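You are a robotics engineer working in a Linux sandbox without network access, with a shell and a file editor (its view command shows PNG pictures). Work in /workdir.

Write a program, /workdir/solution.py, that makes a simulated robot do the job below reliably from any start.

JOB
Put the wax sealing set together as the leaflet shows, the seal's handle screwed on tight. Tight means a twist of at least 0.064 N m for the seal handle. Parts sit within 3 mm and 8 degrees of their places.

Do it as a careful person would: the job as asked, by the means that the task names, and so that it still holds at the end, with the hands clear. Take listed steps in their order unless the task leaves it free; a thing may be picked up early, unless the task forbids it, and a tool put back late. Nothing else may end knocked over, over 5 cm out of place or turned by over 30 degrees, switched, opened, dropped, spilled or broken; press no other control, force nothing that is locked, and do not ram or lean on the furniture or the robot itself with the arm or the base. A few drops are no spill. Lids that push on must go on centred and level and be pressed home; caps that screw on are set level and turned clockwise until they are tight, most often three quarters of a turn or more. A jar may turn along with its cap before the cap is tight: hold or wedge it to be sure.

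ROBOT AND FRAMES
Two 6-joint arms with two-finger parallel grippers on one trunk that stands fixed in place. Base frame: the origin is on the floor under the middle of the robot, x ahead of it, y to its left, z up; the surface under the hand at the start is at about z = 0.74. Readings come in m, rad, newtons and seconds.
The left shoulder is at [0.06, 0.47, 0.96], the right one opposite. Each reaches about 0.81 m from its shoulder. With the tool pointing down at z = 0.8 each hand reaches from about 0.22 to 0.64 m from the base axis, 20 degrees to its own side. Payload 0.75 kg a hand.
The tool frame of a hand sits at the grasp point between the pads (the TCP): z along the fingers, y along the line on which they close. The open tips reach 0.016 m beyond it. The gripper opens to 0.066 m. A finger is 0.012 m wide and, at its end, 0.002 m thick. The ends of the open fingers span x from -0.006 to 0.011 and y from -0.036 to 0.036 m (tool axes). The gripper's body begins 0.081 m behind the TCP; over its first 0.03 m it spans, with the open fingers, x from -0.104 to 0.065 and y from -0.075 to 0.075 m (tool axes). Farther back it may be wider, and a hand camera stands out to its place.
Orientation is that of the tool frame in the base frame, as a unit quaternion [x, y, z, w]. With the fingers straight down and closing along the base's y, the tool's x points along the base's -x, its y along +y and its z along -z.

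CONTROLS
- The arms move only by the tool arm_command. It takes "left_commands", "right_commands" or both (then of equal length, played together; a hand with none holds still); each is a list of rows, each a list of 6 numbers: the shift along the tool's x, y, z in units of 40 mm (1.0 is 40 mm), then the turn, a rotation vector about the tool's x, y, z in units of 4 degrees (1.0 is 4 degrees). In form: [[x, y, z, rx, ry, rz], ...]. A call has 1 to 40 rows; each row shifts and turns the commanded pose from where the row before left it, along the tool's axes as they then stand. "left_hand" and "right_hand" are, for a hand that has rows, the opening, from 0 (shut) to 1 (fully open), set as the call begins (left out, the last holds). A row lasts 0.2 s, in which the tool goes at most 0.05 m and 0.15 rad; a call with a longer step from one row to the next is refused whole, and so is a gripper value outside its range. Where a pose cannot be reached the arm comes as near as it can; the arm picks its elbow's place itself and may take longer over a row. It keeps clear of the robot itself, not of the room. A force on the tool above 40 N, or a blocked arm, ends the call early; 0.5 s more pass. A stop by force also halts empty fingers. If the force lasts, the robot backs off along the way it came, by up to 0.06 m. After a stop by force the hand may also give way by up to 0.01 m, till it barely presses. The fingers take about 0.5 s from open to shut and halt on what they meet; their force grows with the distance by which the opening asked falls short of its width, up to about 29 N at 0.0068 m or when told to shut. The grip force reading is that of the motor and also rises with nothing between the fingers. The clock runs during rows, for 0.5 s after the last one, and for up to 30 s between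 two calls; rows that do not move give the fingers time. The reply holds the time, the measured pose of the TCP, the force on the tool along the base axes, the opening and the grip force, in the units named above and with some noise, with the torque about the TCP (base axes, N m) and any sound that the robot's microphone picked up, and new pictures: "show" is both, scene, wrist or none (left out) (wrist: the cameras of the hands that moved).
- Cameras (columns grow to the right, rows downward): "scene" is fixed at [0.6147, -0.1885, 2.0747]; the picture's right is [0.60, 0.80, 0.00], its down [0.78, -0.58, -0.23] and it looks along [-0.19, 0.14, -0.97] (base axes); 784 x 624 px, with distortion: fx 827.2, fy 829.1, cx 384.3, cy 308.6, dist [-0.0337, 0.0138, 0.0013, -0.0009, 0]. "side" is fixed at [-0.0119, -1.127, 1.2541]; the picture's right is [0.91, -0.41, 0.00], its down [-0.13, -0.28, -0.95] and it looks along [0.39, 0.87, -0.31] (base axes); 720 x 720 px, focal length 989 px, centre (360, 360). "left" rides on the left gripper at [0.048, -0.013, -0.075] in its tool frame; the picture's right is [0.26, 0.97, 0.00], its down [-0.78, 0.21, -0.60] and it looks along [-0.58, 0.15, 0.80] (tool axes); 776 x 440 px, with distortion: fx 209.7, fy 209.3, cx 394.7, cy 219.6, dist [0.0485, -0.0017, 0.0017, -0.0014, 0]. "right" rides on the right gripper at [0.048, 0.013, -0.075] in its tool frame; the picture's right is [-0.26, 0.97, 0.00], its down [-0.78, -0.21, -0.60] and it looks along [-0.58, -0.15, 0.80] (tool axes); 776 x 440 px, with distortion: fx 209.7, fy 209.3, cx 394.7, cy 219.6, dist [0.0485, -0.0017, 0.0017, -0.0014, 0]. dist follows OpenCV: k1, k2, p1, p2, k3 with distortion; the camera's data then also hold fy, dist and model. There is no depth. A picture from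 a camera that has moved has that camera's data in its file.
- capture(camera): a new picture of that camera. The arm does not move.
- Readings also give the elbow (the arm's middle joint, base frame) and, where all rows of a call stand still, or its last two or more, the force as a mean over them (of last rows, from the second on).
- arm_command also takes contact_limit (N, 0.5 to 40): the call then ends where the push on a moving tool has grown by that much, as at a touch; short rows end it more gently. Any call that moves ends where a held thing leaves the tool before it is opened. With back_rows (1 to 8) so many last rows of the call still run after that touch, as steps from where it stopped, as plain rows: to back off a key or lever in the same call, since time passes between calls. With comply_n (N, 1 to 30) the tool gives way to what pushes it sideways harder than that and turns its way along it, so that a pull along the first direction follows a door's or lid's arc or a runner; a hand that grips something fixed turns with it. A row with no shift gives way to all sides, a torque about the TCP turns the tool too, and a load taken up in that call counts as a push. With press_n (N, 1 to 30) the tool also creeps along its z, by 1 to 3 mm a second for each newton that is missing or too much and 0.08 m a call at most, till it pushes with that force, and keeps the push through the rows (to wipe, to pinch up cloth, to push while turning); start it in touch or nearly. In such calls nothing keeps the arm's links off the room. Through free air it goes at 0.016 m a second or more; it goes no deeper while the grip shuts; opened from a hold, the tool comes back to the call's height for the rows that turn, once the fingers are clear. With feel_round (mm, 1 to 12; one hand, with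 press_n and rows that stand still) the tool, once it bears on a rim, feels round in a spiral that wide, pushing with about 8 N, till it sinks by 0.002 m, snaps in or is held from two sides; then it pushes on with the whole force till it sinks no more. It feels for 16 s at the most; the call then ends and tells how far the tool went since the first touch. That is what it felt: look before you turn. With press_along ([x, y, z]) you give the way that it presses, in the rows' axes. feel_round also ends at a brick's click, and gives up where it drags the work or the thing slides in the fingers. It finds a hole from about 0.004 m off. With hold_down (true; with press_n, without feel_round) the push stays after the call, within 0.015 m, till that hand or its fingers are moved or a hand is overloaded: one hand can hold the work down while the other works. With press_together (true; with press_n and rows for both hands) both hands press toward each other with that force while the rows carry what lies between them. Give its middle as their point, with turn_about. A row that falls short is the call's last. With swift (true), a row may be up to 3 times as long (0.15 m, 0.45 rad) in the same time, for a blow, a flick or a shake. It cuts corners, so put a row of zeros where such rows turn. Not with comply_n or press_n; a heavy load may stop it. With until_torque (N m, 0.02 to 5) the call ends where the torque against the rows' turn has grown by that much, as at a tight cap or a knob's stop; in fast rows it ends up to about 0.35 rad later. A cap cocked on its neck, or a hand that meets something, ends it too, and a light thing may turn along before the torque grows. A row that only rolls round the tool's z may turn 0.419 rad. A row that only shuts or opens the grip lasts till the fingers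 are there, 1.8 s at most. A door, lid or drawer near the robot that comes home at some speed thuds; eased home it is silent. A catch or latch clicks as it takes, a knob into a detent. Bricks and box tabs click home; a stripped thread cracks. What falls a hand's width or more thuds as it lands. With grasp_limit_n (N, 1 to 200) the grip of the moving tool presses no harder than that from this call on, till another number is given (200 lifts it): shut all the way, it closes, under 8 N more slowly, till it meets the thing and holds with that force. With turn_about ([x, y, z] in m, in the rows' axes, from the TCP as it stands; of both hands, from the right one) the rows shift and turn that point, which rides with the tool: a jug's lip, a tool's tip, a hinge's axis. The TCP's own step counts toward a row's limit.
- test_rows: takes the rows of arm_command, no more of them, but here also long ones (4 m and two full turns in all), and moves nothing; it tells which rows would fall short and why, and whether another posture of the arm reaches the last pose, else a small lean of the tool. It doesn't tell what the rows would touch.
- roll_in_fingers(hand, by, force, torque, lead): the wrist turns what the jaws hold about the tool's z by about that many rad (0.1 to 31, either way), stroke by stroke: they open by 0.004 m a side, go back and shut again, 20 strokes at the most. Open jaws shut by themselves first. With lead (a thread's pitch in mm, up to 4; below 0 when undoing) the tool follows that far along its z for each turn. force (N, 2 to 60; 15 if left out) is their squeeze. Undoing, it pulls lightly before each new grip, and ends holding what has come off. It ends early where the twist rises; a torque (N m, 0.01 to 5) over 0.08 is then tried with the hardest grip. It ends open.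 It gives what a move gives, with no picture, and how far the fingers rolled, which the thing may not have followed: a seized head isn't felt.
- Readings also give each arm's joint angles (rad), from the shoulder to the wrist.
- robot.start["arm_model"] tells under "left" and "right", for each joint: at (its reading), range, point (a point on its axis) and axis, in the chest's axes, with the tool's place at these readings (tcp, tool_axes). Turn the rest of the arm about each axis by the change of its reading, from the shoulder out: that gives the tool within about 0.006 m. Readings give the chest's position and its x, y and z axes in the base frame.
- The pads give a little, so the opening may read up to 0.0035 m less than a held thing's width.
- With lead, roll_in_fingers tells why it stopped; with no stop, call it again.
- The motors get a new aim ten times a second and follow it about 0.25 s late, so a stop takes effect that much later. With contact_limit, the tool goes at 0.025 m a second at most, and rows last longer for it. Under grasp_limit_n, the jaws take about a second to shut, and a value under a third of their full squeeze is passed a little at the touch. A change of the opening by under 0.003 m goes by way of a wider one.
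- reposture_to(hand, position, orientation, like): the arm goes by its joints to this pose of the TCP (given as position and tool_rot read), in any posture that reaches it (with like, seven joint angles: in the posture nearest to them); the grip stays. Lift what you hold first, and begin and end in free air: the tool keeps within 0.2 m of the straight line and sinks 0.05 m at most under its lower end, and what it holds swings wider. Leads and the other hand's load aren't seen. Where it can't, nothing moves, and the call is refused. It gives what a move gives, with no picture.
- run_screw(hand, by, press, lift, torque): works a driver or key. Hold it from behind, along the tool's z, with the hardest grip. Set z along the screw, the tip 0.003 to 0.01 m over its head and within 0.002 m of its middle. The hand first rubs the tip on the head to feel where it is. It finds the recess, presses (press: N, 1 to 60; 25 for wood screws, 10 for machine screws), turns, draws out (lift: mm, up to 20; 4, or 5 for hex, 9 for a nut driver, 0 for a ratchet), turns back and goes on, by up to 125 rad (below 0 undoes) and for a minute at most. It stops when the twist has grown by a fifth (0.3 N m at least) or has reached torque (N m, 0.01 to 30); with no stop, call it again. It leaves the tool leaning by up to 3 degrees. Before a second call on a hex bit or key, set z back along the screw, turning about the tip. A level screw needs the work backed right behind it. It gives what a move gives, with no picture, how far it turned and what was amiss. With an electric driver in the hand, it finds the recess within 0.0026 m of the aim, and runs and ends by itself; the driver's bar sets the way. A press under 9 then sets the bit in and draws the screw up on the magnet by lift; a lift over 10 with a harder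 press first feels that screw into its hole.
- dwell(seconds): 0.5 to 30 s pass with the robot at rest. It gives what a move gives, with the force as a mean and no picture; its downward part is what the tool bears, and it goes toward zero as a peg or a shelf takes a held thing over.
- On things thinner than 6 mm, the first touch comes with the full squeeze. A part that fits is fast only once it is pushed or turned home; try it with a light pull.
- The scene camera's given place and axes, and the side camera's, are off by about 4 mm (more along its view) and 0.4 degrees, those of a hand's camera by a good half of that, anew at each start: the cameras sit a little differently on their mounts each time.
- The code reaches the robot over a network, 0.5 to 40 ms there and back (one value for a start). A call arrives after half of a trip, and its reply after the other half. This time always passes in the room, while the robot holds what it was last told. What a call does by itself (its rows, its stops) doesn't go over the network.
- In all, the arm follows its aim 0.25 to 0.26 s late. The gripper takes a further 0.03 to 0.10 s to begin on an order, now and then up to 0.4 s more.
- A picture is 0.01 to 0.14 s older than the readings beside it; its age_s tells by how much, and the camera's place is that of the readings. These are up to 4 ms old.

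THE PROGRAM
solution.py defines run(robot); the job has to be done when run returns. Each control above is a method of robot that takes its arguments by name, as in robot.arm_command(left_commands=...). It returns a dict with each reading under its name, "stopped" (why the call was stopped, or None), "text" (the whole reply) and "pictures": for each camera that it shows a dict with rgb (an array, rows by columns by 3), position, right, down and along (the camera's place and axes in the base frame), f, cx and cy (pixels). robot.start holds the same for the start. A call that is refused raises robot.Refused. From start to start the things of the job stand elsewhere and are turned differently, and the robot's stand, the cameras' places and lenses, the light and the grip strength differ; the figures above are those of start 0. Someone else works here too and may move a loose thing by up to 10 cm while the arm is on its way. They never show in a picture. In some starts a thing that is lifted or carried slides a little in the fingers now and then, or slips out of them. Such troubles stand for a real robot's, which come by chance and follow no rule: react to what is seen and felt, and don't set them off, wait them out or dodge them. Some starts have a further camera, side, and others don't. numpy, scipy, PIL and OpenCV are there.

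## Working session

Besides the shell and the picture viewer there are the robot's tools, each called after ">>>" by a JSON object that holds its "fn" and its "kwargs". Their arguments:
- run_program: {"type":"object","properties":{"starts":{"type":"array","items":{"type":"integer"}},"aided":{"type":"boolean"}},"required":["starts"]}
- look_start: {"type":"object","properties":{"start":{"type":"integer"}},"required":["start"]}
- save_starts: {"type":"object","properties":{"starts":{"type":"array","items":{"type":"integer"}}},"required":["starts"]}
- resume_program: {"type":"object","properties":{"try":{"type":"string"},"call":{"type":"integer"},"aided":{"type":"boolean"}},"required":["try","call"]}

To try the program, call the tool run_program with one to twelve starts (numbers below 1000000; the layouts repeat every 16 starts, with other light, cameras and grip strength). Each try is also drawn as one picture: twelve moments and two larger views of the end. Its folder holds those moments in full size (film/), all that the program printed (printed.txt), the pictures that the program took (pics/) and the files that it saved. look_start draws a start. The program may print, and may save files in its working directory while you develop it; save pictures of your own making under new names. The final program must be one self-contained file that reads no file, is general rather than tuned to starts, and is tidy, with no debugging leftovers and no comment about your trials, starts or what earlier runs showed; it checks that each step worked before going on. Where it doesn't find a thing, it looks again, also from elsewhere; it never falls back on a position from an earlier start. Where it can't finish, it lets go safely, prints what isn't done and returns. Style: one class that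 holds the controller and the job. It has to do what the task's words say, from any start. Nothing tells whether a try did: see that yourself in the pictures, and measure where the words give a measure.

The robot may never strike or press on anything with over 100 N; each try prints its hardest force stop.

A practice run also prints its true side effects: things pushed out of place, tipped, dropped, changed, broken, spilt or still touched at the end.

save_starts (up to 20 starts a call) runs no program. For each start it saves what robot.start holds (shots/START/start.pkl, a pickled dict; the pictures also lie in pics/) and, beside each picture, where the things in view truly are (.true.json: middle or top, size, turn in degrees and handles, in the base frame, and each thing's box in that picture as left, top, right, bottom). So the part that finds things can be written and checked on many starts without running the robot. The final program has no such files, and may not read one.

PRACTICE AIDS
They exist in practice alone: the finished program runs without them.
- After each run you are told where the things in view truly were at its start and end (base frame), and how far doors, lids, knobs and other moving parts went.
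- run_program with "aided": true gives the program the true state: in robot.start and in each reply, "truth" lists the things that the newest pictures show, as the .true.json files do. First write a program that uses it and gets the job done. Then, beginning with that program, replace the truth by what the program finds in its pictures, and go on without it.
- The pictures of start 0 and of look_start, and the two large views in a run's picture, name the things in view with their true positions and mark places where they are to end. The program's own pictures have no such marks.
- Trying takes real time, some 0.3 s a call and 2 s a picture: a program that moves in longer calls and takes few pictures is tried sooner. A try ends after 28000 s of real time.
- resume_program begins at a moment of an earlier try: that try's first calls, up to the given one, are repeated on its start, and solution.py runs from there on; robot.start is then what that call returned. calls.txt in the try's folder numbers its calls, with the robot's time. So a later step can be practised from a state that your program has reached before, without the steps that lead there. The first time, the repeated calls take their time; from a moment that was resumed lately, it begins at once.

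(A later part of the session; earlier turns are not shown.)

```bash
cd /workdir; cat src/*.py > solution.py; python3 -m py_compile solution.py && echo compiled; awk 'length>122' solution.py; grep -n "truth\|pickle\|open(\|imwrite\|imread" solution.py; grep -n "^class \|^import\|^from\|print(" solution.py; diff old/solution_059.py solution.py; cp solution.py old/solution_064.py; rm -rf old/src_064; cp -r src old/src_064; ls -d runs/06*
```

```text
compiled
7:from itertools import product
8:from types import SimpleNamespace
10:import cv2
11:import numpy as np
12:from scipy.optimize import linprog
13:from scipy.spatial import cKDTree
14:from scipy.spatial.transform import Rotation
709:class Assembler:
1750:                print("Step failed:", trouble)
1762:                print(f"The {hand} hand could not withdraw:", trouble)
1764:        print("Not done: " + ", ".join(undone) if undone else "The set is together and the handle is tight.")
375a376,377
> # How a pillar lies if it falls out of its hole (seen from its seat).
> FALLEN_PILLAR = pose(13 * MM * UP, rot((0, 89 * DEG, 0)))
877c879,880
<         A needed part that fits poorly is sought more widely. A part on the board that does not show is doubted.
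---
>         A needed part that fits poorly is sought more widely, but a pillar on the board not as far as its neighbours.
>         A part on the board that does not show is doubted.
887c890
<             for extra, below, least in searches:
---
>             for extra, below, least in searches[:3 if name in PILLARS and self.parent[name] == "board" else 4]:
1244a1248,1249
>             for turn in range(0, 360, 6) if name in PILLARS else ():
>                 yield 1.3, None, self.where("board") @ seat @ flat(0, 0, 0, turn * DEG) @ FALLEN_PILLAR, spread(1, 2)
1473c1478
<             if owed < 2 * MM:
---
>             if owed < 2 * MM and (went > MM or height - went > entry + MM):
1484c1489
<         aside, short = 0 * UP, PARTS[name].short
---
>         retries, aside, short = 0, 0 * UP, PARTS[name].short
1494c1499
<             """Looks, and gives the part's height over its seat."""
---
>             """Looks, and gives the part's height over its seat. Once it has caught, what it fits onto has to show."""
1496a1502,1504
>             if retries and (upset := self.doubted.intersection(UNDER.get(name, ()))):
>                 self.fumbles += 1
>                 raise RuntimeError("knocked out of place: " + ", ".join(sorted(upset)))
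1502c1510
<         for aside in np.r_[np.zeros((2, 3)), circle(0.8 * MM, 0, 4)]:
---
>         for retries, aside in enumerate(np.r_[np.zeros((2, 3)), circle(0.8 * MM, 0, 4)]):
runs/060_start334
runs/061_start334
runs/062_start334
runs/063_start334
```

```bash
cd /workdir; cmp solution.py old/solution_064.py && echo same; ls -d runs/06*
```

```text
same
runs/060_start334
runs/061_start334
runs/062_start334
runs/063_start334
```

>>> {"fn": "run_program", "kwargs": {"starts": [336,337,338,339,340,341,342,343,344,345,346,350]}}

```text
start 336: the program ran to its end; ended at 833 s after 658 calls; force stops 0; side effects: none; picture: runs/064_start336/film.png
truly, at the start (base frame, m): sealing set board middle [0.515, 0.005, 0.747], turned -78.0 degrees; tealight middle [0.521, 0.21, 0.747], turned 20.0 degrees; stove pillar middle [0.377, 0.136, 0.773], turned -79.0 degrees; stove pillar middle [0.386, 0.091, 0.773], turned -79.0 degrees; stove pillar middle [0.395, 0.046, 0.773], turned -79.0 degrees; stove ring middle [0.514, -0.255, 0.745], turned 140.0 degrees; melting spoon middle [0.347, -0.108, 0.748], turned -88.0 degrees; square seal head middle [0.457, -0.146, 0.75], turned -77.0 degrees; seal handle middle [0.512, -0.135, 0.773], turned -162.0 degrees; pillar rack middle [0.39, 0.068, 0.746], turned -79.0 degrees; letter-m type block middle [0.426, 0.33, 0.752], turned -87.0 degrees; maple washi roll middle [0.306, -0.454, 0.755], turned -90.0 degrees; daisy washi roll middle [0.379, -0.454, 0.747], turned -90.0 degrees; letter-u type block middle [0.511, 0.335, 0.752], turned -94.0 degrees; letter-t type block middle [0.411, 0.41, 0.752], turned -85.0 degrees; starry washi roll middle [0.452, -0.454, 0.747], turned -90.0 degrees
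truly, at the end (base frame, m): sealing set board middle [0.516, 0.004, 0.747], turned -79.0 degrees; tealight middle [0.509, 0.039, 0.759], turned -7.0 degrees; stove pillar middle [0.54, 0.045, 0.775], turned -48.0 degrees; stove pillar middle [0.488, 0.063, 0.775], turned -79.0 degrees; stove pillar middle [0.499, 0.01, 0.775], turned -79.0 degrees; stove ring middle [0.509, 0.04, 0.801], turned 41.0 degrees; melting spoon middle [0.493, 0.001, 0.805], turned -114.0 degrees; square seal head middle [0.526, -0.049, 0.761], turned -82.0 degrees; seal handle middle [0.526, -0.049, 0.797], turned -159.0 degrees; maple washi roll middle [0.306, -0.454, 0.755], turned -90.0 degrees; spotted washi roll middle [0.306, -0.527, 0.747], turned -90.0 degrees; letter-w type block middle [0.376, 0.483, 0.752], turned -86.0 degrees; daisy washi roll middle [0.379, -0.454, 0.747], turned -90.0 degrees; locking wedge middle [0.361, 0.55, 0.75], turned -10.0 degrees; maple washi roll middle [0.379, -0.527, 0.747], turned -90.0 degrees; striped washi roll middle [0.306, -0.6, 0.747], turned -90.0 degrees
The set is together and the handle is tight.

start 337: the program ran to its end; ended at 809 s after 643 calls; force stops 0; side effects: none; picture: runs/064_start337/film.png
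truly, at the start (base frame, m): sealing set board middle [0.516, -0.025, 0.747], turned -90.0 degrees; tealight middle [0.474, 0.135, 0.747], turned -58.0 degrees; stove pillar middle [0.384, 0.191, 0.773], turned -81.0 degrees; stove pillar middle [0.391, 0.146, 0.773], turned -81.0 degrees; stove pillar middle [0.398, 0.1, 0.773], turned -81.0 degrees; stove ring middle [0.525, -0.198, 0.745], turned -72.0 degrees; melting spoon middle [0.358, -0.158, 0.748], turned -80.0 degrees; square seal head middle [0.429, -0.224, 0.75], turned 173.0 degrees; seal handle middle [0.33, -0.021, 0.773], turned 37.0 degrees; pillar rack middle [0.394, 0.123, 0.746], turned -81.0 degrees; letter-m type block middle [0.426, 0.33, 0.752], turned -87.0 degrees; letter-u type block middle [0.511, 0.335, 0.752], turned -94.0 degrees; letter-t type block middle [0.411, 0.41, 0.752], turned -85.0 degrees; sealing set leaflet middle [0.695, -0.025, 0.873], turned -90.0 degrees; daisy washi roll middle [0.379, -0.454, 0.747], turned -90.0 degrees; maple washi roll middle [0.306, -0.454, 0.755], turned -90.0 degrees
truly, at the end (base frame, m): sealing set board middle [0.515, -0.025, 0.747], turned -91.0 degrees; tealight middle [0.516, 0.01, 0.759], turned -57.0 degrees; stove pillar middle [0.5, -0.016, 0.775], turned -33.0 degrees; stove pillar middle [0.547, 0.011, 0.775], turned -46.0 degrees; stove pillar middle [0.501, 0.038, 0.775], turned -77.0 degrees; stove ring middle [0.516, 0.011, 0.801], turned -91.0 degrees; melting spoon middle [0.492, -0.02, 0.805], turned -126.0 degrees; square seal head middle [0.514, -0.079, 0.761], turned -94.0 degrees; seal handle middle [0.514, -0.079, 0.797], turned 1.0 degrees; maple washi roll middle [0.306, -0.454, 0.755], turned -90.0 degrees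; spotted washi roll middle [0.306, -0.527, 0.747], turned -90.0 degrees; letter-w type block middle [0.376, 0.483, 0.752], turned -86.0 degrees; daisy washi roll middle [0.379, -0.454, 0.747], turned -90.0 degrees; locking wedge middle [0.361, 0.55, 0.75], turned -10.0 degrees; maple washi roll middle [0.379, -0.527, 0.747], turned -90.0 degrees; letter-t type block middle [0.411, 0.41, 0.752], turned -85.0 degrees
The set is together and the handle is tight.

start 338: the program ran to its end; ended at 936 s after 734 calls; force stops 0; side effects: none; picture: runs/064_start338/film.png
truly, at the start (base frame, m): sealing set board middle [0.509, -0.031, 0.747], turned -87.0 degrees; tealight middle [0.523, 0.11, 0.747], turned 34.0 degrees; stove pillar middle [0.341, 0.156, 0.773], turned -90.0 degrees; stove pillar middle [0.342, 0.11, 0.773], turned -90.0 degrees; stove pillar middle [0.342, 0.064, 0.773], turned -90.0 degrees; stove ring middle [0.524, -0.198, 0.745], turned -144.0 degrees; melting spoon middle [0.382, -0.176, 0.748], turned -110.0 degrees; square seal head middle [0.384, -0.067, 0.75], turned -164.0 degrees; seal handle middle [0.483, 0.187, 0.773], turned 101.0 degrees; pillar rack middle [0.342, 0.087, 0.746], turned -90.0 degrees; letter-m type block middle [0.426, 0.33, 0.752], turned -87.0 degrees; letter-u type block middle [0.511, 0.335, 0.752], turned -94.0 degrees; letter-t type block middle [0.411, 0.41, 0.752], turned -85.0 degrees; letter-w type block middle [0.376, 0.483, 0.752], turned -86.0 degrees; sealing set leaflet middle [0.695, -0.025, 0.873], turned -90.0 degrees; maple washi roll middle [0.306, -0.454, 0.755], turned -90.0 degrees
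truly, at the end (base frame, m): sealing set board middle [0.511, -0.029, 0.747], turned -87.0 degrees; tealight middle [0.509, 0.007, 0.759], turned -13.0 degrees; stove pillar middle [0.492, 0.033, 0.775], turned -72.0 degrees; stove pillar middle [0.495, -0.02, 0.775], turned -102.0 degrees; stove pillar middle [0.54, 0.009, 0.775], turned -42.0 degrees; stove ring middle [0.509, 0.007, 0.801], turned -87.0 degrees; melting spoon middle [0.488, -0.027, 0.805], turned -122.0 degrees; square seal head middle [0.514, -0.083, 0.761], turned -90.0 degrees; seal handle middle [0.514, -0.083, 0.797], turned 65.0 degrees; maple washi roll middle [0.306, -0.454, 0.755], turned -90.0 degrees; spotted washi roll middle [0.306, -0.527, 0.747], turned -90.0 degrees; letter-w type block middle [0.376, 0.483, 0.752], turned -86.0 degrees; daisy washi roll middle [0.379, -0.454, 0.747], turned -90.0 degrees; locking wedge middle [0.361, 0.55, 0.75], turned -10.0 degrees; maple washi roll middle [0.379, -0.527, 0.747], turned -90.0 degrees; striped washi roll middle [0.306, -0.6, 0.747], turned -90.0 degrees
The set is together and the handle is tight.

start 339: the program ran to its end; ended at 862 s after 662 calls; force stops 0; side effects: none; picture: runs/064_start339/film.png
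truly, at the start (base frame, m): sealing set board middle [0.481, -0.012, 0.747], turned -91.0 degrees; tealight middle [0.514, 0.221, 0.747], turned 50.0 degrees; stove pillar middle [0.376, 0.168, 0.773], turned -94.0 degrees; stove pillar middle [0.373, 0.122, 0.773], turned -94.0 degrees; stove pillar middle [0.37, 0.076, 0.773], turned -94.0 degrees; stove ring middle [0.526, -0.19, 0.745], turned -70.0 degrees; melting spoon middle [0.353, -0.206, 0.748], turned -86.0 degrees; square seal head middle [0.439, -0.139, 0.75], turned 122.0 degrees; seal handle middle [0.369, 0.239, 0.773], turned 117.0 degrees; letter-m type block middle [0.426, 0.33, 0.752], turned -87.0 degrees; letter-u type block middle [0.511, 0.335, 0.752], turned -94.0 degrees; letter-t type block middle [0.411, 0.41, 0.752], turned -85.0 degrees; letter-w type block middle [0.376, 0.483, 0.752], turned -86.0 degrees; type holder middle [0.516, 0.505, 0.753], turned -90.0 degrees; pillar rack middle [0.372, 0.099, 0.746], turned -94.0 degrees; letter-v type block middle [0.431, 0.545, 0.752], turned -95.0 degrees
truly, at the end (base frame, m): sealing set board middle [0.48, -0.012, 0.747], turned -91.0 degrees; tealight middle [0.481, 0.023, 0.759], turned 54.0 degrees; stove pillar middle [0.464, -0.003, 0.775], turned -91.0 degrees; stove pillar middle [0.466, 0.051, 0.775], turned -92.0 degrees; stove pillar middle [0.512, 0.023, 0.775], turned -91.0 degrees; stove ring middle [0.481, 0.024, 0.801], turned -92.0 degrees; melting spoon middle [0.457, -0.009, 0.805], turned -126.0 degrees; square seal head middle [0.479, -0.066, 0.761], turned 176.0 degrees; seal handle middle [0.479, -0.066, 0.797], turned 75.0 degrees; maple washi roll middle [0.306, -0.454, 0.755], turned -90.0 degrees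; spotted washi roll middle [0.306, -0.527, 0.747], turned -90.0 degrees; letter-w type block middle [0.376, 0.483, 0.752], turned -86.0 degrees; locking wedge middle [0.361, 0.55, 0.75], turned -10.0 degrees; daisy washi roll middle [0.379, -0.454, 0.747], turned -90.0 degrees; letter-t type block middle [0.411, 0.41, 0.752], turned -85.0 degrees; maple washi roll middle [0.379, -0.527, 0.747], turned -90.0 degrees
The set is together and the handle is tight.

start 340: the program ran to its end; ended at 860 s after 673 calls; force stops 0; side effects: none; picture: runs/064_start340/film.png
truly, at the start (base frame, m): sealing set board middle [0.535, -0.053, 0.747], turned -90.0 degrees; tealight middle [0.525, 0.273, 0.747], turned -83.0 degrees; stove pillar middle [0.426, 0.162, 0.773], turned -96.0 degrees; stove pillar middle [0.42, 0.116, 0.773], turned -96.0 degrees; stove pillar middle [0.415, 0.07, 0.773], turned -96.0 degrees; stove ring middle [0.466, -0.229, 0.745], turned -19.0 degrees; melting spoon middle [0.352, -0.168, 0.748], turned -90.0 degrees; square seal head middle [0.554, -0.259, 0.75], turned 141.0 degrees; seal handle middle [0.345, 0.072, 0.773], turned 11.0 degrees; pillar rack middle [0.418, 0.093, 0.746], turned -96.0 degrees; letter-m type block middle [0.426, 0.33, 0.752], turned -87.0 degrees; letter-u type block middle [0.511, 0.335, 0.752], turned -94.0 degrees; maple washi roll middle [0.306, -0.454, 0.755], turned -90.0 degrees; daisy washi roll middle [0.379, -0.454, 0.747], turned -90.0 degrees; letter-t type block middle [0.411, 0.41, 0.752], turned -85.0 degrees; sealing set leaflet middle [0.696, -0.053, 0.873], turned -90.0 degrees
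truly, at the end (base frame, m): sealing set board middle [0.537, -0.052, 0.747], turned -89.0 degrees; tealight middle [0.535, -0.016, 0.759], turned -67.0 degrees; stove pillar middle [0.521, -0.044, 0.775], turned -12.0 degrees; stove pillar middle [0.52, 0.01, 0.775], turned -93.0 degrees; stove pillar middle [0.567, -0.015, 0.775], turned -103.0 degrees; stove ring middle [0.536, -0.016, 0.801], turned 32.0 degrees; melting spoon middle [0.514, -0.05, 0.805], turned -124.0 degrees; square seal head middle [0.538, -0.106, 0.761], turned 179.0 degrees; seal handle middle [0.538, -0.106, 0.797], turned -16.0 degrees; maple washi roll middle [0.306, -0.454, 0.755], turned -90.0 degrees; letter-w type block middle [0.376, 0.483, 0.752], turned -86.0 degrees; spotted washi roll middle [0.306, -0.527, 0.747], turned -90.0 degrees; locking wedge middle [0.361, 0.55, 0.75], turned -10.0 degrees; daisy washi roll middle [0.379, -0.454, 0.747], turned -90.0 degrees; letter-t type block middle [0.411, 0.41, 0.752], turned -85.0 degrees; maple washi roll middle [0.379, -0.527, 0.747], turned -90.0 degrees
The set is together and the handle is tight.

start 341: the program ran to its end; ended at 859 s after 660 calls; force stops 0; side effects: none; picture: runs/064_start341/film.png
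truly, at the start (base frame, m): sealing set board middle [0.491, -0.031, 0.747], turned -86.0 degrees; tealight middle [0.576, 0.254, 0.747], turned -122.0 degrees; stove pillar middle [0.376, 0.181, 0.773], turned -84.0 degrees; stove pillar middle [0.381, 0.135, 0.773], turned -84.0 degrees; stove pillar middle [0.386, 0.089, 0.773], turned -84.0 degrees; stove ring middle [0.462, -0.187, 0.745], turned 84.0 degrees; melting spoon middle [0.373, -0.113, 0.748], turned -84.0 degrees; square seal head middle [0.549, -0.277, 0.75], turned -51.0 degrees; seal handle middle [0.546, 0.112, 0.773], turned -148.0 degrees; pillar rack middle [0.383, 0.112, 0.746], turned -84.0 degrees; letter-m type block middle [0.426, 0.33, 0.752], turned -87.0 degrees; letter-u type block middle [0.511, 0.335, 0.752], turned -94.0 degrees; letter-t type block middle [0.411, 0.41, 0.752], turned -85.0 degrees; letter-w type block middle [0.376, 0.483, 0.752], turned -86.0 degrees; type holder middle [0.516, 0.505, 0.753], turned -90.0 degrees; locking wedge middle [0.361, 0.55, 0.75], turned -10.0 degrees
truly, at the end (base frame, m): sealing set board middle [0.492, -0.031, 0.747], turned -86.0 degrees; tealight middle [0.49, 0.005, 0.759], turned -139.0 degrees; stove pillar middle [0.476, -0.023, 0.775], turned -55.0 degrees; stove pillar middle [0.521, 0.007, 0.775], turned -41.0 degrees; stove pillar middle [0.472, 0.031, 0.775], turned -71.0 degrees; stove ring middle [0.49, 0.005, 0.801], turned 155.0 degrees; melting spoon middle [0.47, -0.029, 0.805], turned -121.0 degrees; square seal head middle [0.496, -0.085, 0.761], turned 1.0 degrees; seal handle middle [0.496, -0.085, 0.797], turned 173.0 degrees; maple washi roll middle [0.306, -0.454, 0.755], turned -90.0 degrees;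 spotted washi roll middle [0.306, -0.527, 0.747], turned -90.0 degrees; letter-w type block middle [0.376, 0.483, 0.752], turned -86.0 degrees; daisy washi roll middle [0.379, -0.454, 0.747], turned -90.0 degrees; locking wedge middle [0.361, 0.55, 0.75], turned -10.0 degrees; maple washi roll middle [0.379, -0.527, 0.747], turned -90.0 degrees; striped washi roll middle [0.306, -0.6, 0.747], turned -90.0 degrees
The set is together and the handle is tight.

start 342: the program ran to its end; ended at 917 s after 705 calls; force stops 0; side effects: none; picture: runs/064_start342/film.png
truly, at the start (base frame, m): sealing set board middle [0.524, -0.127, 0.747], turned -81.0 degrees; tealight middle [0.548, 0.113, 0.747], turned 115.0 degrees; stove pillar middle [0.403, -0.026, 0.773], turned -87.0 degrees; stove pillar middle [0.406, -0.072, 0.773], turned -87.0 degrees; stove pillar middle [0.408, -0.118, 0.773], turned -87.0 degrees; stove ring middle [0.46, -0.293, 0.745], turned -10.0 degrees; melting spoon middle [0.358, -0.285, 0.748], turned -102.0 degrees; square seal head middle [0.427, 0.136, 0.75], turned -174.0 degrees; seal handle middle [0.538, 0.014, 0.773], turned 79.0 degrees; pillar rack middle [0.407, -0.095, 0.746], turned -87.0 degrees; sealing set leaflet middle [0.695, -0.125, 0.873], turned -90.0 degrees; starry washi roll middle [0.452, -0.554, 0.747], turned -90.0 degrees; daisy washi roll middle [0.379, -0.554, 0.747], turned -90.0 degrees; letter-m type block middle [0.426, 0.23, 0.752], turned -87.0 degrees; maple washi roll middle [0.306, -0.554, 0.755], turned -90.0 degrees; letter-t type block middle [0.411, 0.31, 0.752], turned -85.0 degrees
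truly, at the end (base frame, m): sealing set board middle [0.522, -0.127, 0.747], turned -82.0 degrees; tealight middle [0.517, -0.091, 0.759], turned 48.0 degrees; stove pillar middle [0.547, -0.087, 0.775], turned -96.0 degrees; stove pillar middle [0.498, -0.067, 0.775], turned -97.0 degrees; stove pillar middle [0.506, -0.12, 0.775], turned -97.0 degrees; stove ring middle [0.517, -0.091, 0.801], turned 38.0 degrees; melting spoon middle [0.498, -0.127, 0.805], turned -117.0 degrees; square seal head middle [0.53, -0.181, 0.761], turned -85.0 degrees; seal handle middle [0.53, -0.181, 0.797], turned 89.0 degrees; locking wedge middle [0.361, 0.45, 0.75], turned -10.0 degrees; maple washi roll middle [0.306, -0.554, 0.755], turned -90.0 degrees; letter-w type block middle [0.376, 0.383, 0.752], turned -86.0 degrees; letter-v type block middle [0.431, 0.445, 0.752], turned -95.0 degrees; daisy washi roll middle [0.379, -0.554, 0.747], turned -90.0 degrees; spotted washi roll middle [0.306, -0.627, 0.747], turned -90.0 degrees; letter-t type block middle [0.411, 0.31, 0.752], turned -85.0 degrees
The set is together and the handle is tight.

start 343: the program ran to its end; ended at 911 s after 715 calls; force stops 0; side effects: none; picture: runs/064_start343/film.png
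truly, at the start (base frame, m): sealing set board middle [0.52, 0.003, 0.747], turned -90.0 degrees; tealight middle [0.489, 0.216, 0.747], turned 53.0 degrees; stove pillar middle [0.403, 0.176, 0.773], turned -92.0 degrees; stove pillar middle [0.401, 0.13, 0.773], turned -92.0 degrees; stove pillar middle [0.399, 0.084, 0.773], turned -92.0 degrees; stove ring middle [0.491, -0.225, 0.745], turned -129.0 degrees; melting spoon middle [0.351, -0.201, 0.748], turned -96.0 degrees; square seal head middle [0.368, -0.07, 0.75], turned 110.0 degrees; seal handle middle [0.424, 0.275, 0.773], turned -82.0 degrees; pillar rack middle [0.4, 0.107, 0.746], turned -92.0 degrees; letter-m type block middle [0.426, 0.33, 0.752], turned -87.0 degrees; letter-u type block middle [0.511, 0.335, 0.752], turned -94.0 degrees; letter-t type block middle [0.411, 0.41, 0.752], turned -85.0 degrees; letter-w type block middle [0.376, 0.483, 0.752], turned -86.0 degrees; sealing set leaflet middle [0.685, -0.052, 0.873], turned -88.0 degrees; type holder middle [0.516, 0.505, 0.753], turned -90.0 degrees
truly, at the end (base frame, m): sealing set board middle [0.518, 0.004, 0.747], turned -89.0 degrees; tealight middle [0.518, 0.04, 0.759], turned 2.0 degrees; stove pillar middle [0.549, 0.041, 0.775], turned -127.0 degrees; stove pillar middle [0.502, 0.067, 0.775], turned -101.0 degrees; stove pillar middle [0.502, 0.013, 0.775], turned -78.0 degrees; stove ring middle [0.518, 0.04, 0.801], turned 151.0 degrees; melting spoon middle [0.494, 0.006, 0.805], turned -124.0 degrees; square seal head middle [0.519, -0.05, 0.761], turned 178.0 degrees; seal handle middle [0.519, -0.05, 0.797], turned -122.0 degrees; maple washi roll middle [0.306, -0.454, 0.755], turned -90.0 degrees;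 spotted washi roll middle [0.306, -0.527, 0.747], turned -90.0 degrees; letter-w type block middle [0.376, 0.483, 0.752], turned -86.0 degrees; daisy washi roll middle [0.379, -0.454, 0.747], turned -90.0 degrees; locking wedge middle [0.361, 0.55, 0.75], turned -10.0 degrees; maple washi roll middle [0.379, -0.527, 0.747], turned -90.0 degrees; striped washi roll middle [0.306, -0.6, 0.747], turned -90.0 degrees
The set is together and the handle is tight.

start 344: the program ran to its end; ended at 874 s after 689 calls; force stops 0; side effects: none; picture: runs/064_start344/film.png
truly, at the start (base frame, m): sealing set board middle [0.49, -0.105, 0.747], turned -106.0 degrees; tealight middle [0.484, 0.145, 0.747], turned 52.0 degrees; stove pillar middle [0.347, 0.055, 0.773], turned -83.0 degrees; stove pillar middle [0.352, 0.01, 0.773], turned -83.0 degrees; stove pillar middle [0.358, -0.036, 0.773], turned -83.0 degrees; stove ring middle [0.481, -0.27, 0.745], turned 0.0 degrees; melting spoon middle [0.377, -0.218, 0.748], turned -98.0 degrees; square seal head middle [0.4, 0.122, 0.75], turned -52.0 degrees; seal handle middle [0.546, 0.116, 0.773], turned 60.0 degrees; pillar rack middle [0.355, -0.013, 0.746], turned -83.0 degrees; letter-m type block middle [0.426, 0.28, 0.752], turned -87.0 degrees; letter-u type block middle [0.511, 0.285, 0.752], turned -94.0 degrees; letter-t type block middle [0.411, 0.36, 0.752], turned -85.0 degrees; maple washi roll middle [0.306, -0.504, 0.755], turned -90.0 degrees; daisy washi roll middle [0.379, -0.504, 0.747], turned -90.0 degrees; letter-w type block middle [0.376, 0.433, 0.752], turned -86.0 degrees
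truly, at the end (base frame, m): sealing set board middle [0.49, -0.104, 0.747], turned -106.0 degrees; tealight middle [0.501, -0.07, 0.759], turned -35.0 degrees; stove pillar middle [0.493, -0.039, 0.775], turned -106.0 degrees; stove pillar middle [0.531, -0.078, 0.775], turned -106.0 degrees; stove pillar middle [0.479, -0.091, 0.775], turned -82.0 degrees; stove ring middle [0.5, -0.07, 0.801], turned 14.0 degrees; melting spoon middle [0.468, -0.095, 0.805], turned -141.0 degrees; square seal head middle [0.475, -0.156, 0.761], turned -19.0 degrees; seal handle middle [0.475, -0.156, 0.797], turned 25.0 degrees; maple washi roll middle [0.306, -0.504, 0.755], turned -90.0 degrees; locking wedge middle [0.361, 0.5, 0.75], turned -10.0 degrees; letter-w type block middle [0.376, 0.433, 0.752], turned -86.0 degrees; spotted washi roll middle [0.306, -0.577, 0.747], turned -90.0 degrees; daisy washi roll middle [0.379, -0.504, 0.747], turned -90.0 degrees; letter-v type block middle [0.431, 0.495, 0.752], turned -95.0 degrees; letter-t type block middle [0.411, 0.36, 0.752], turned -85.0 degrees
The set is together and the handle is tight.

start 345: the program ran to its end; ended at 900 s after 695 calls; force stops 0; side effects: none; picture: runs/064_start345/film.png
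truly, at the start (base frame, m): sealing set board middle [0.542, 0.114, 0.747], turned 96.0 degrees; tealight middle [0.557, 0.313, 0.747], turned -15.0 degrees; stove pillar middle [0.431, 0.219, 0.773], turned -94.0 degrees; stove pillar middle [0.428, 0.173, 0.773], turned -94.0 degrees; stove pillar middle [0.425, 0.127, 0.773], turned -94.0 degrees; stove ring middle [0.579, -0.068, 0.745], turned -12.0 degrees; melting spoon middle [0.398, -0.093, 0.748], turned -94.0 degrees; square seal head middle [0.496, -0.085, 0.75], turned 76.0 degrees; seal handle middle [0.46, -0.017, 0.773], turned 81.0 degrees; striped washi roll middle [0.356, -0.55, 0.747], turned -90.0 degrees; fern washi roll middle [0.429, -0.55, 0.747], turned -90.0 degrees; striped washi roll middle [0.502, -0.55, 0.747], turned -90.0 degrees; spotted washi roll middle [0.356, -0.477, 0.747], turned -90.0 degrees; maple washi roll middle [0.429, -0.477, 0.747], turned -90.0 degrees; starry washi roll middle [0.502, -0.477, 0.747], turned -90.0 degrees; spotted washi roll middle [0.575, -0.55, 0.747], turned -90.0 degrees
truly, at the end (base frame, m): sealing set board middle [0.543, 0.112, 0.747], turned 96.0 degrees; tealight middle [0.547, 0.076, 0.759], turned -16.0 degrees; stove pillar middle [0.565, 0.051, 0.775], turned -54.0 degrees; stove pillar middle [0.559, 0.104, 0.775], turned -99.0 degrees; stove pillar middle [0.516, 0.073, 0.775], turned -85.0 degrees; stove ring middle [0.546, 0.076, 0.801], turned -24.0 degrees; melting spoon middle [0.566, 0.111, 0.805], turned 60.0 degrees; square seal head middle [0.537, 0.166, 0.761], turned 93.0 degrees; seal handle middle [0.537, 0.166, 0.797], turned 97.0 degrees; maple washi roll middle [0.356, -0.404, 0.755], turned -90.0 degrees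; spotted washi roll middle [0.356, -0.477, 0.747], turned -90.0 degrees; striped washi roll middle [0.356, -0.55, 0.747], turned -90.0 degrees; letter-w type block middle [0.426, 0.533, 0.752], turned -86.0 degrees; maple washi roll middle [0.429, -0.477, 0.747], turned -90.0 degrees; letter-t type block middle [0.461, 0.46, 0.752], turned -85.0 degrees; daisy washi roll middle [0.429, -0.404, 0.747], turned -90.0 degrees
The set is together and the handle is tight.

start 346: the program ran to its end; ended at 1103 s after 784 calls; force stops 0; side effects: none; picture: runs/064_start346/film.png
truly, at the start (base frame, m): sealing set board middle [0.501, 0.007, 0.747], turned 98.0 degrees; tealight middle [0.537, 0.204, 0.747], turned 133.0 degrees; stove pillar middle [0.394, 0.151, 0.773], turned -90.0 degrees; stove pillar middle [0.393, 0.105, 0.773], turned -90.0 degrees; stove pillar middle [0.393, 0.059, 0.773], turned -90.0 degrees; stove ring middle [0.49, -0.186, 0.745], turned -171.0 degrees; melting spoon middle [0.383, -0.165, 0.748], turned -103.0 degrees; square seal head middle [0.375, 0.282, 0.75], turned -27.0 degrees; seal handle middle [0.382, -0.055, 0.773], turned 41.0 degrees; pillar rack middle [0.393, 0.082, 0.746], turned -90.0 degrees; letter-m type block middle [0.426, 0.33, 0.752], turned -87.0 degrees; letter-u type block middle [0.511, 0.335, 0.752], turned -94.0 degrees; letter-t type block middle [0.411, 0.41, 0.752], turned -85.0 degrees; maple washi roll middle [0.306, -0.454, 0.755], turned -90.0 degrees; daisy washi roll middle [0.379, -0.454, 0.747], turned -90.0 degrees; sealing set leaflet middle [0.688, -0.038, 0.873], turned -89.0 degrees
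truly, at the end (base frame, m): sealing set board middle [0.501, 0.008, 0.747], turned 98.0 degrees; tealight middle [0.506, -0.027, 0.759], turned 76.0 degrees; stove pillar middle [0.475, -0.032, 0.775], turned -128.0 degrees; stove pillar middle [0.525, -0.053, 0.775], turned -96.0 degrees; stove pillar middle [0.518, 0.0, 0.775], turned -97.0 degrees; stove ring middle [0.507, -0.028, 0.801], turned -142.0 degrees; melting spoon middle [0.523, 0.006, 0.805], turned 63.0 degrees; square seal head middle [0.493, 0.061, 0.761], turned 5.0 degrees; seal handle middle [0.493, 0.061, 0.797], turned 53.0 degrees; maple washi roll middle [0.306, -0.454, 0.755], turned -90.0 degrees; spotted washi roll middle [0.306, -0.527, 0.747], turned -90.0 degrees; daisy washi roll middle [0.379, -0.454, 0.747], turned -90.0 degrees; maple washi roll middle [0.379, -0.527, 0.747], turned -90.0 degrees; letter-t type block middle [0.411, 0.41, 0.752], turned -85.0 degrees; striped washi roll middle [0.306, -0.6, 0.747], turned -90.0 degrees; letter-v type block middle [0.431, 0.545, 0.752], turned -95.0 degrees
Step failed: stopped in row 10 (right hand): the held thing left the tool; the commanded pose is now the measured one
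Step failed: the left hand does not get to the pillar 2
Step failed: stopped in row 8 (left hand): the held thing left the tool; the commanded pose is now the measured one
The set is together and the handle is tight.

start 350: the program ran to its end; ended at 951 s after 764 calls; force stops 0; side effects: none; picture: runs/064_start350/film.png
truly, at the start (base frame, m): sealing set board middle [0.568, -0.005, 0.747], turned -94.0 degrees; tealight middle [0.593, 0.194, 0.747], turned -37.0 degrees; stove pillar middle [0.449, 0.151, 0.773], turned -88.0 degrees; stove pillar middle [0.451, 0.105, 0.773], turned -88.0 degrees; stove pillar middle [0.452, 0.059, 0.773], turned -88.0 degrees; stove ring middle [0.552, -0.214, 0.745], turned 89.0 degrees; melting spoon middle [0.448, -0.135, 0.748], turned -73.0 degrees; square seal head middle [0.371, -0.073, 0.75], turned -51.0 degrees; seal handle middle [0.4, 0.248, 0.773], turned 70.0 degrees; pillar rack middle [0.451, 0.082, 0.746], turned -88.0 degrees; letter-m type block middle [0.476, 0.33, 0.752], turned -87.0 degrees; letter-t type block middle [0.461, 0.41, 0.752], turned -85.0 degrees; letter-u type block middle [0.561, 0.335, 0.752], turned -94.0 degrees; letter-w type block middle [0.426, 0.483, 0.752], turned -86.0 degrees; maple washi roll middle [0.356, -0.454, 0.755], turned -90.0 degrees; locking wedge middle [0.411, 0.55, 0.75], turned -10.0 degrees
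truly, at the end (base frame, m): sealing set board middle [0.568, -0.006, 0.747], turned -95.0 degrees; tealight middle [0.571, 0.03, 0.759], turned -28.0 degrees; stove pillar middle [0.554, 0.004, 0.775], turned -50.0 degrees; stove pillar middle [0.558, 0.058, 0.775], turned -80.0 degrees; stove pillar middle [0.602, 0.027, 0.775], turned -35.0 degrees; stove ring middle [0.572, 0.03, 0.801], turned 25.0 degrees; melting spoon middle [0.547, -0.001, 0.805], turned -129.0 degrees; square seal head middle [0.564, -0.06, 0.761], turned -8.0 degrees; seal handle middle [0.564, -0.06, 0.797], turned 84.0 degrees; maple washi roll middle [0.356, -0.454, 0.755], turned -90.0 degrees; spotted washi roll middle [0.356, -0.527, 0.747], turned -90.0 degrees; letter-w type block middle [0.426, 0.483, 0.752], turned -86.0 degrees; locking wedge middle [0.411, 0.55, 0.75], turned -10.0 degrees; daisy washi roll middle [0.429, -0.454, 0.747], turned -90.0 degrees; striped washi roll middle [0.356, -0.6, 0.747], turned -90.0 degrees; maple washi roll middle [0.429, -0.527, 0.747], turned -90.0 degrees
The set is together and the handle is tight.
```

View /workdir/runs/064_start346/film.png

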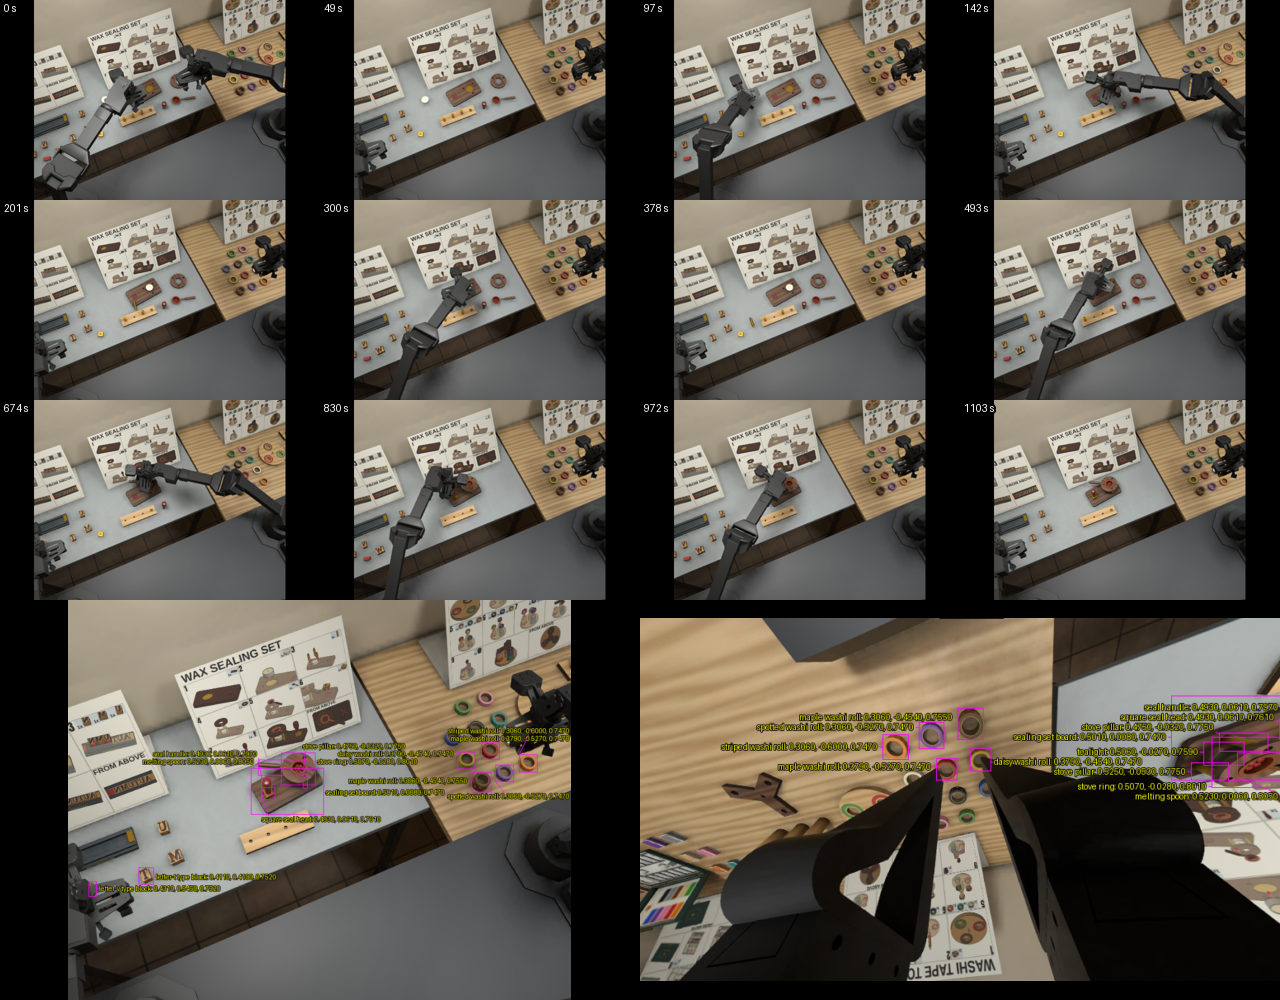

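```bash
cd /workdir; cmp solution.py runs/064_start346/solution.py && echo "final file is the tested one"; head -6 solution.py
```

```text
final file is the tested one
"""Puts the wax sealing set together: tealight, pillars, ring, spoon, seal head, seal handle.

The program keeps one belief (an extended Kalman filter) about the arms' joint errors, the cameras'
mounts and the pose of every part. Each picture corrects it by matching the parts' edges, and every
grasp and every placing is steered by that belief and checked in a new picture.
"""
```

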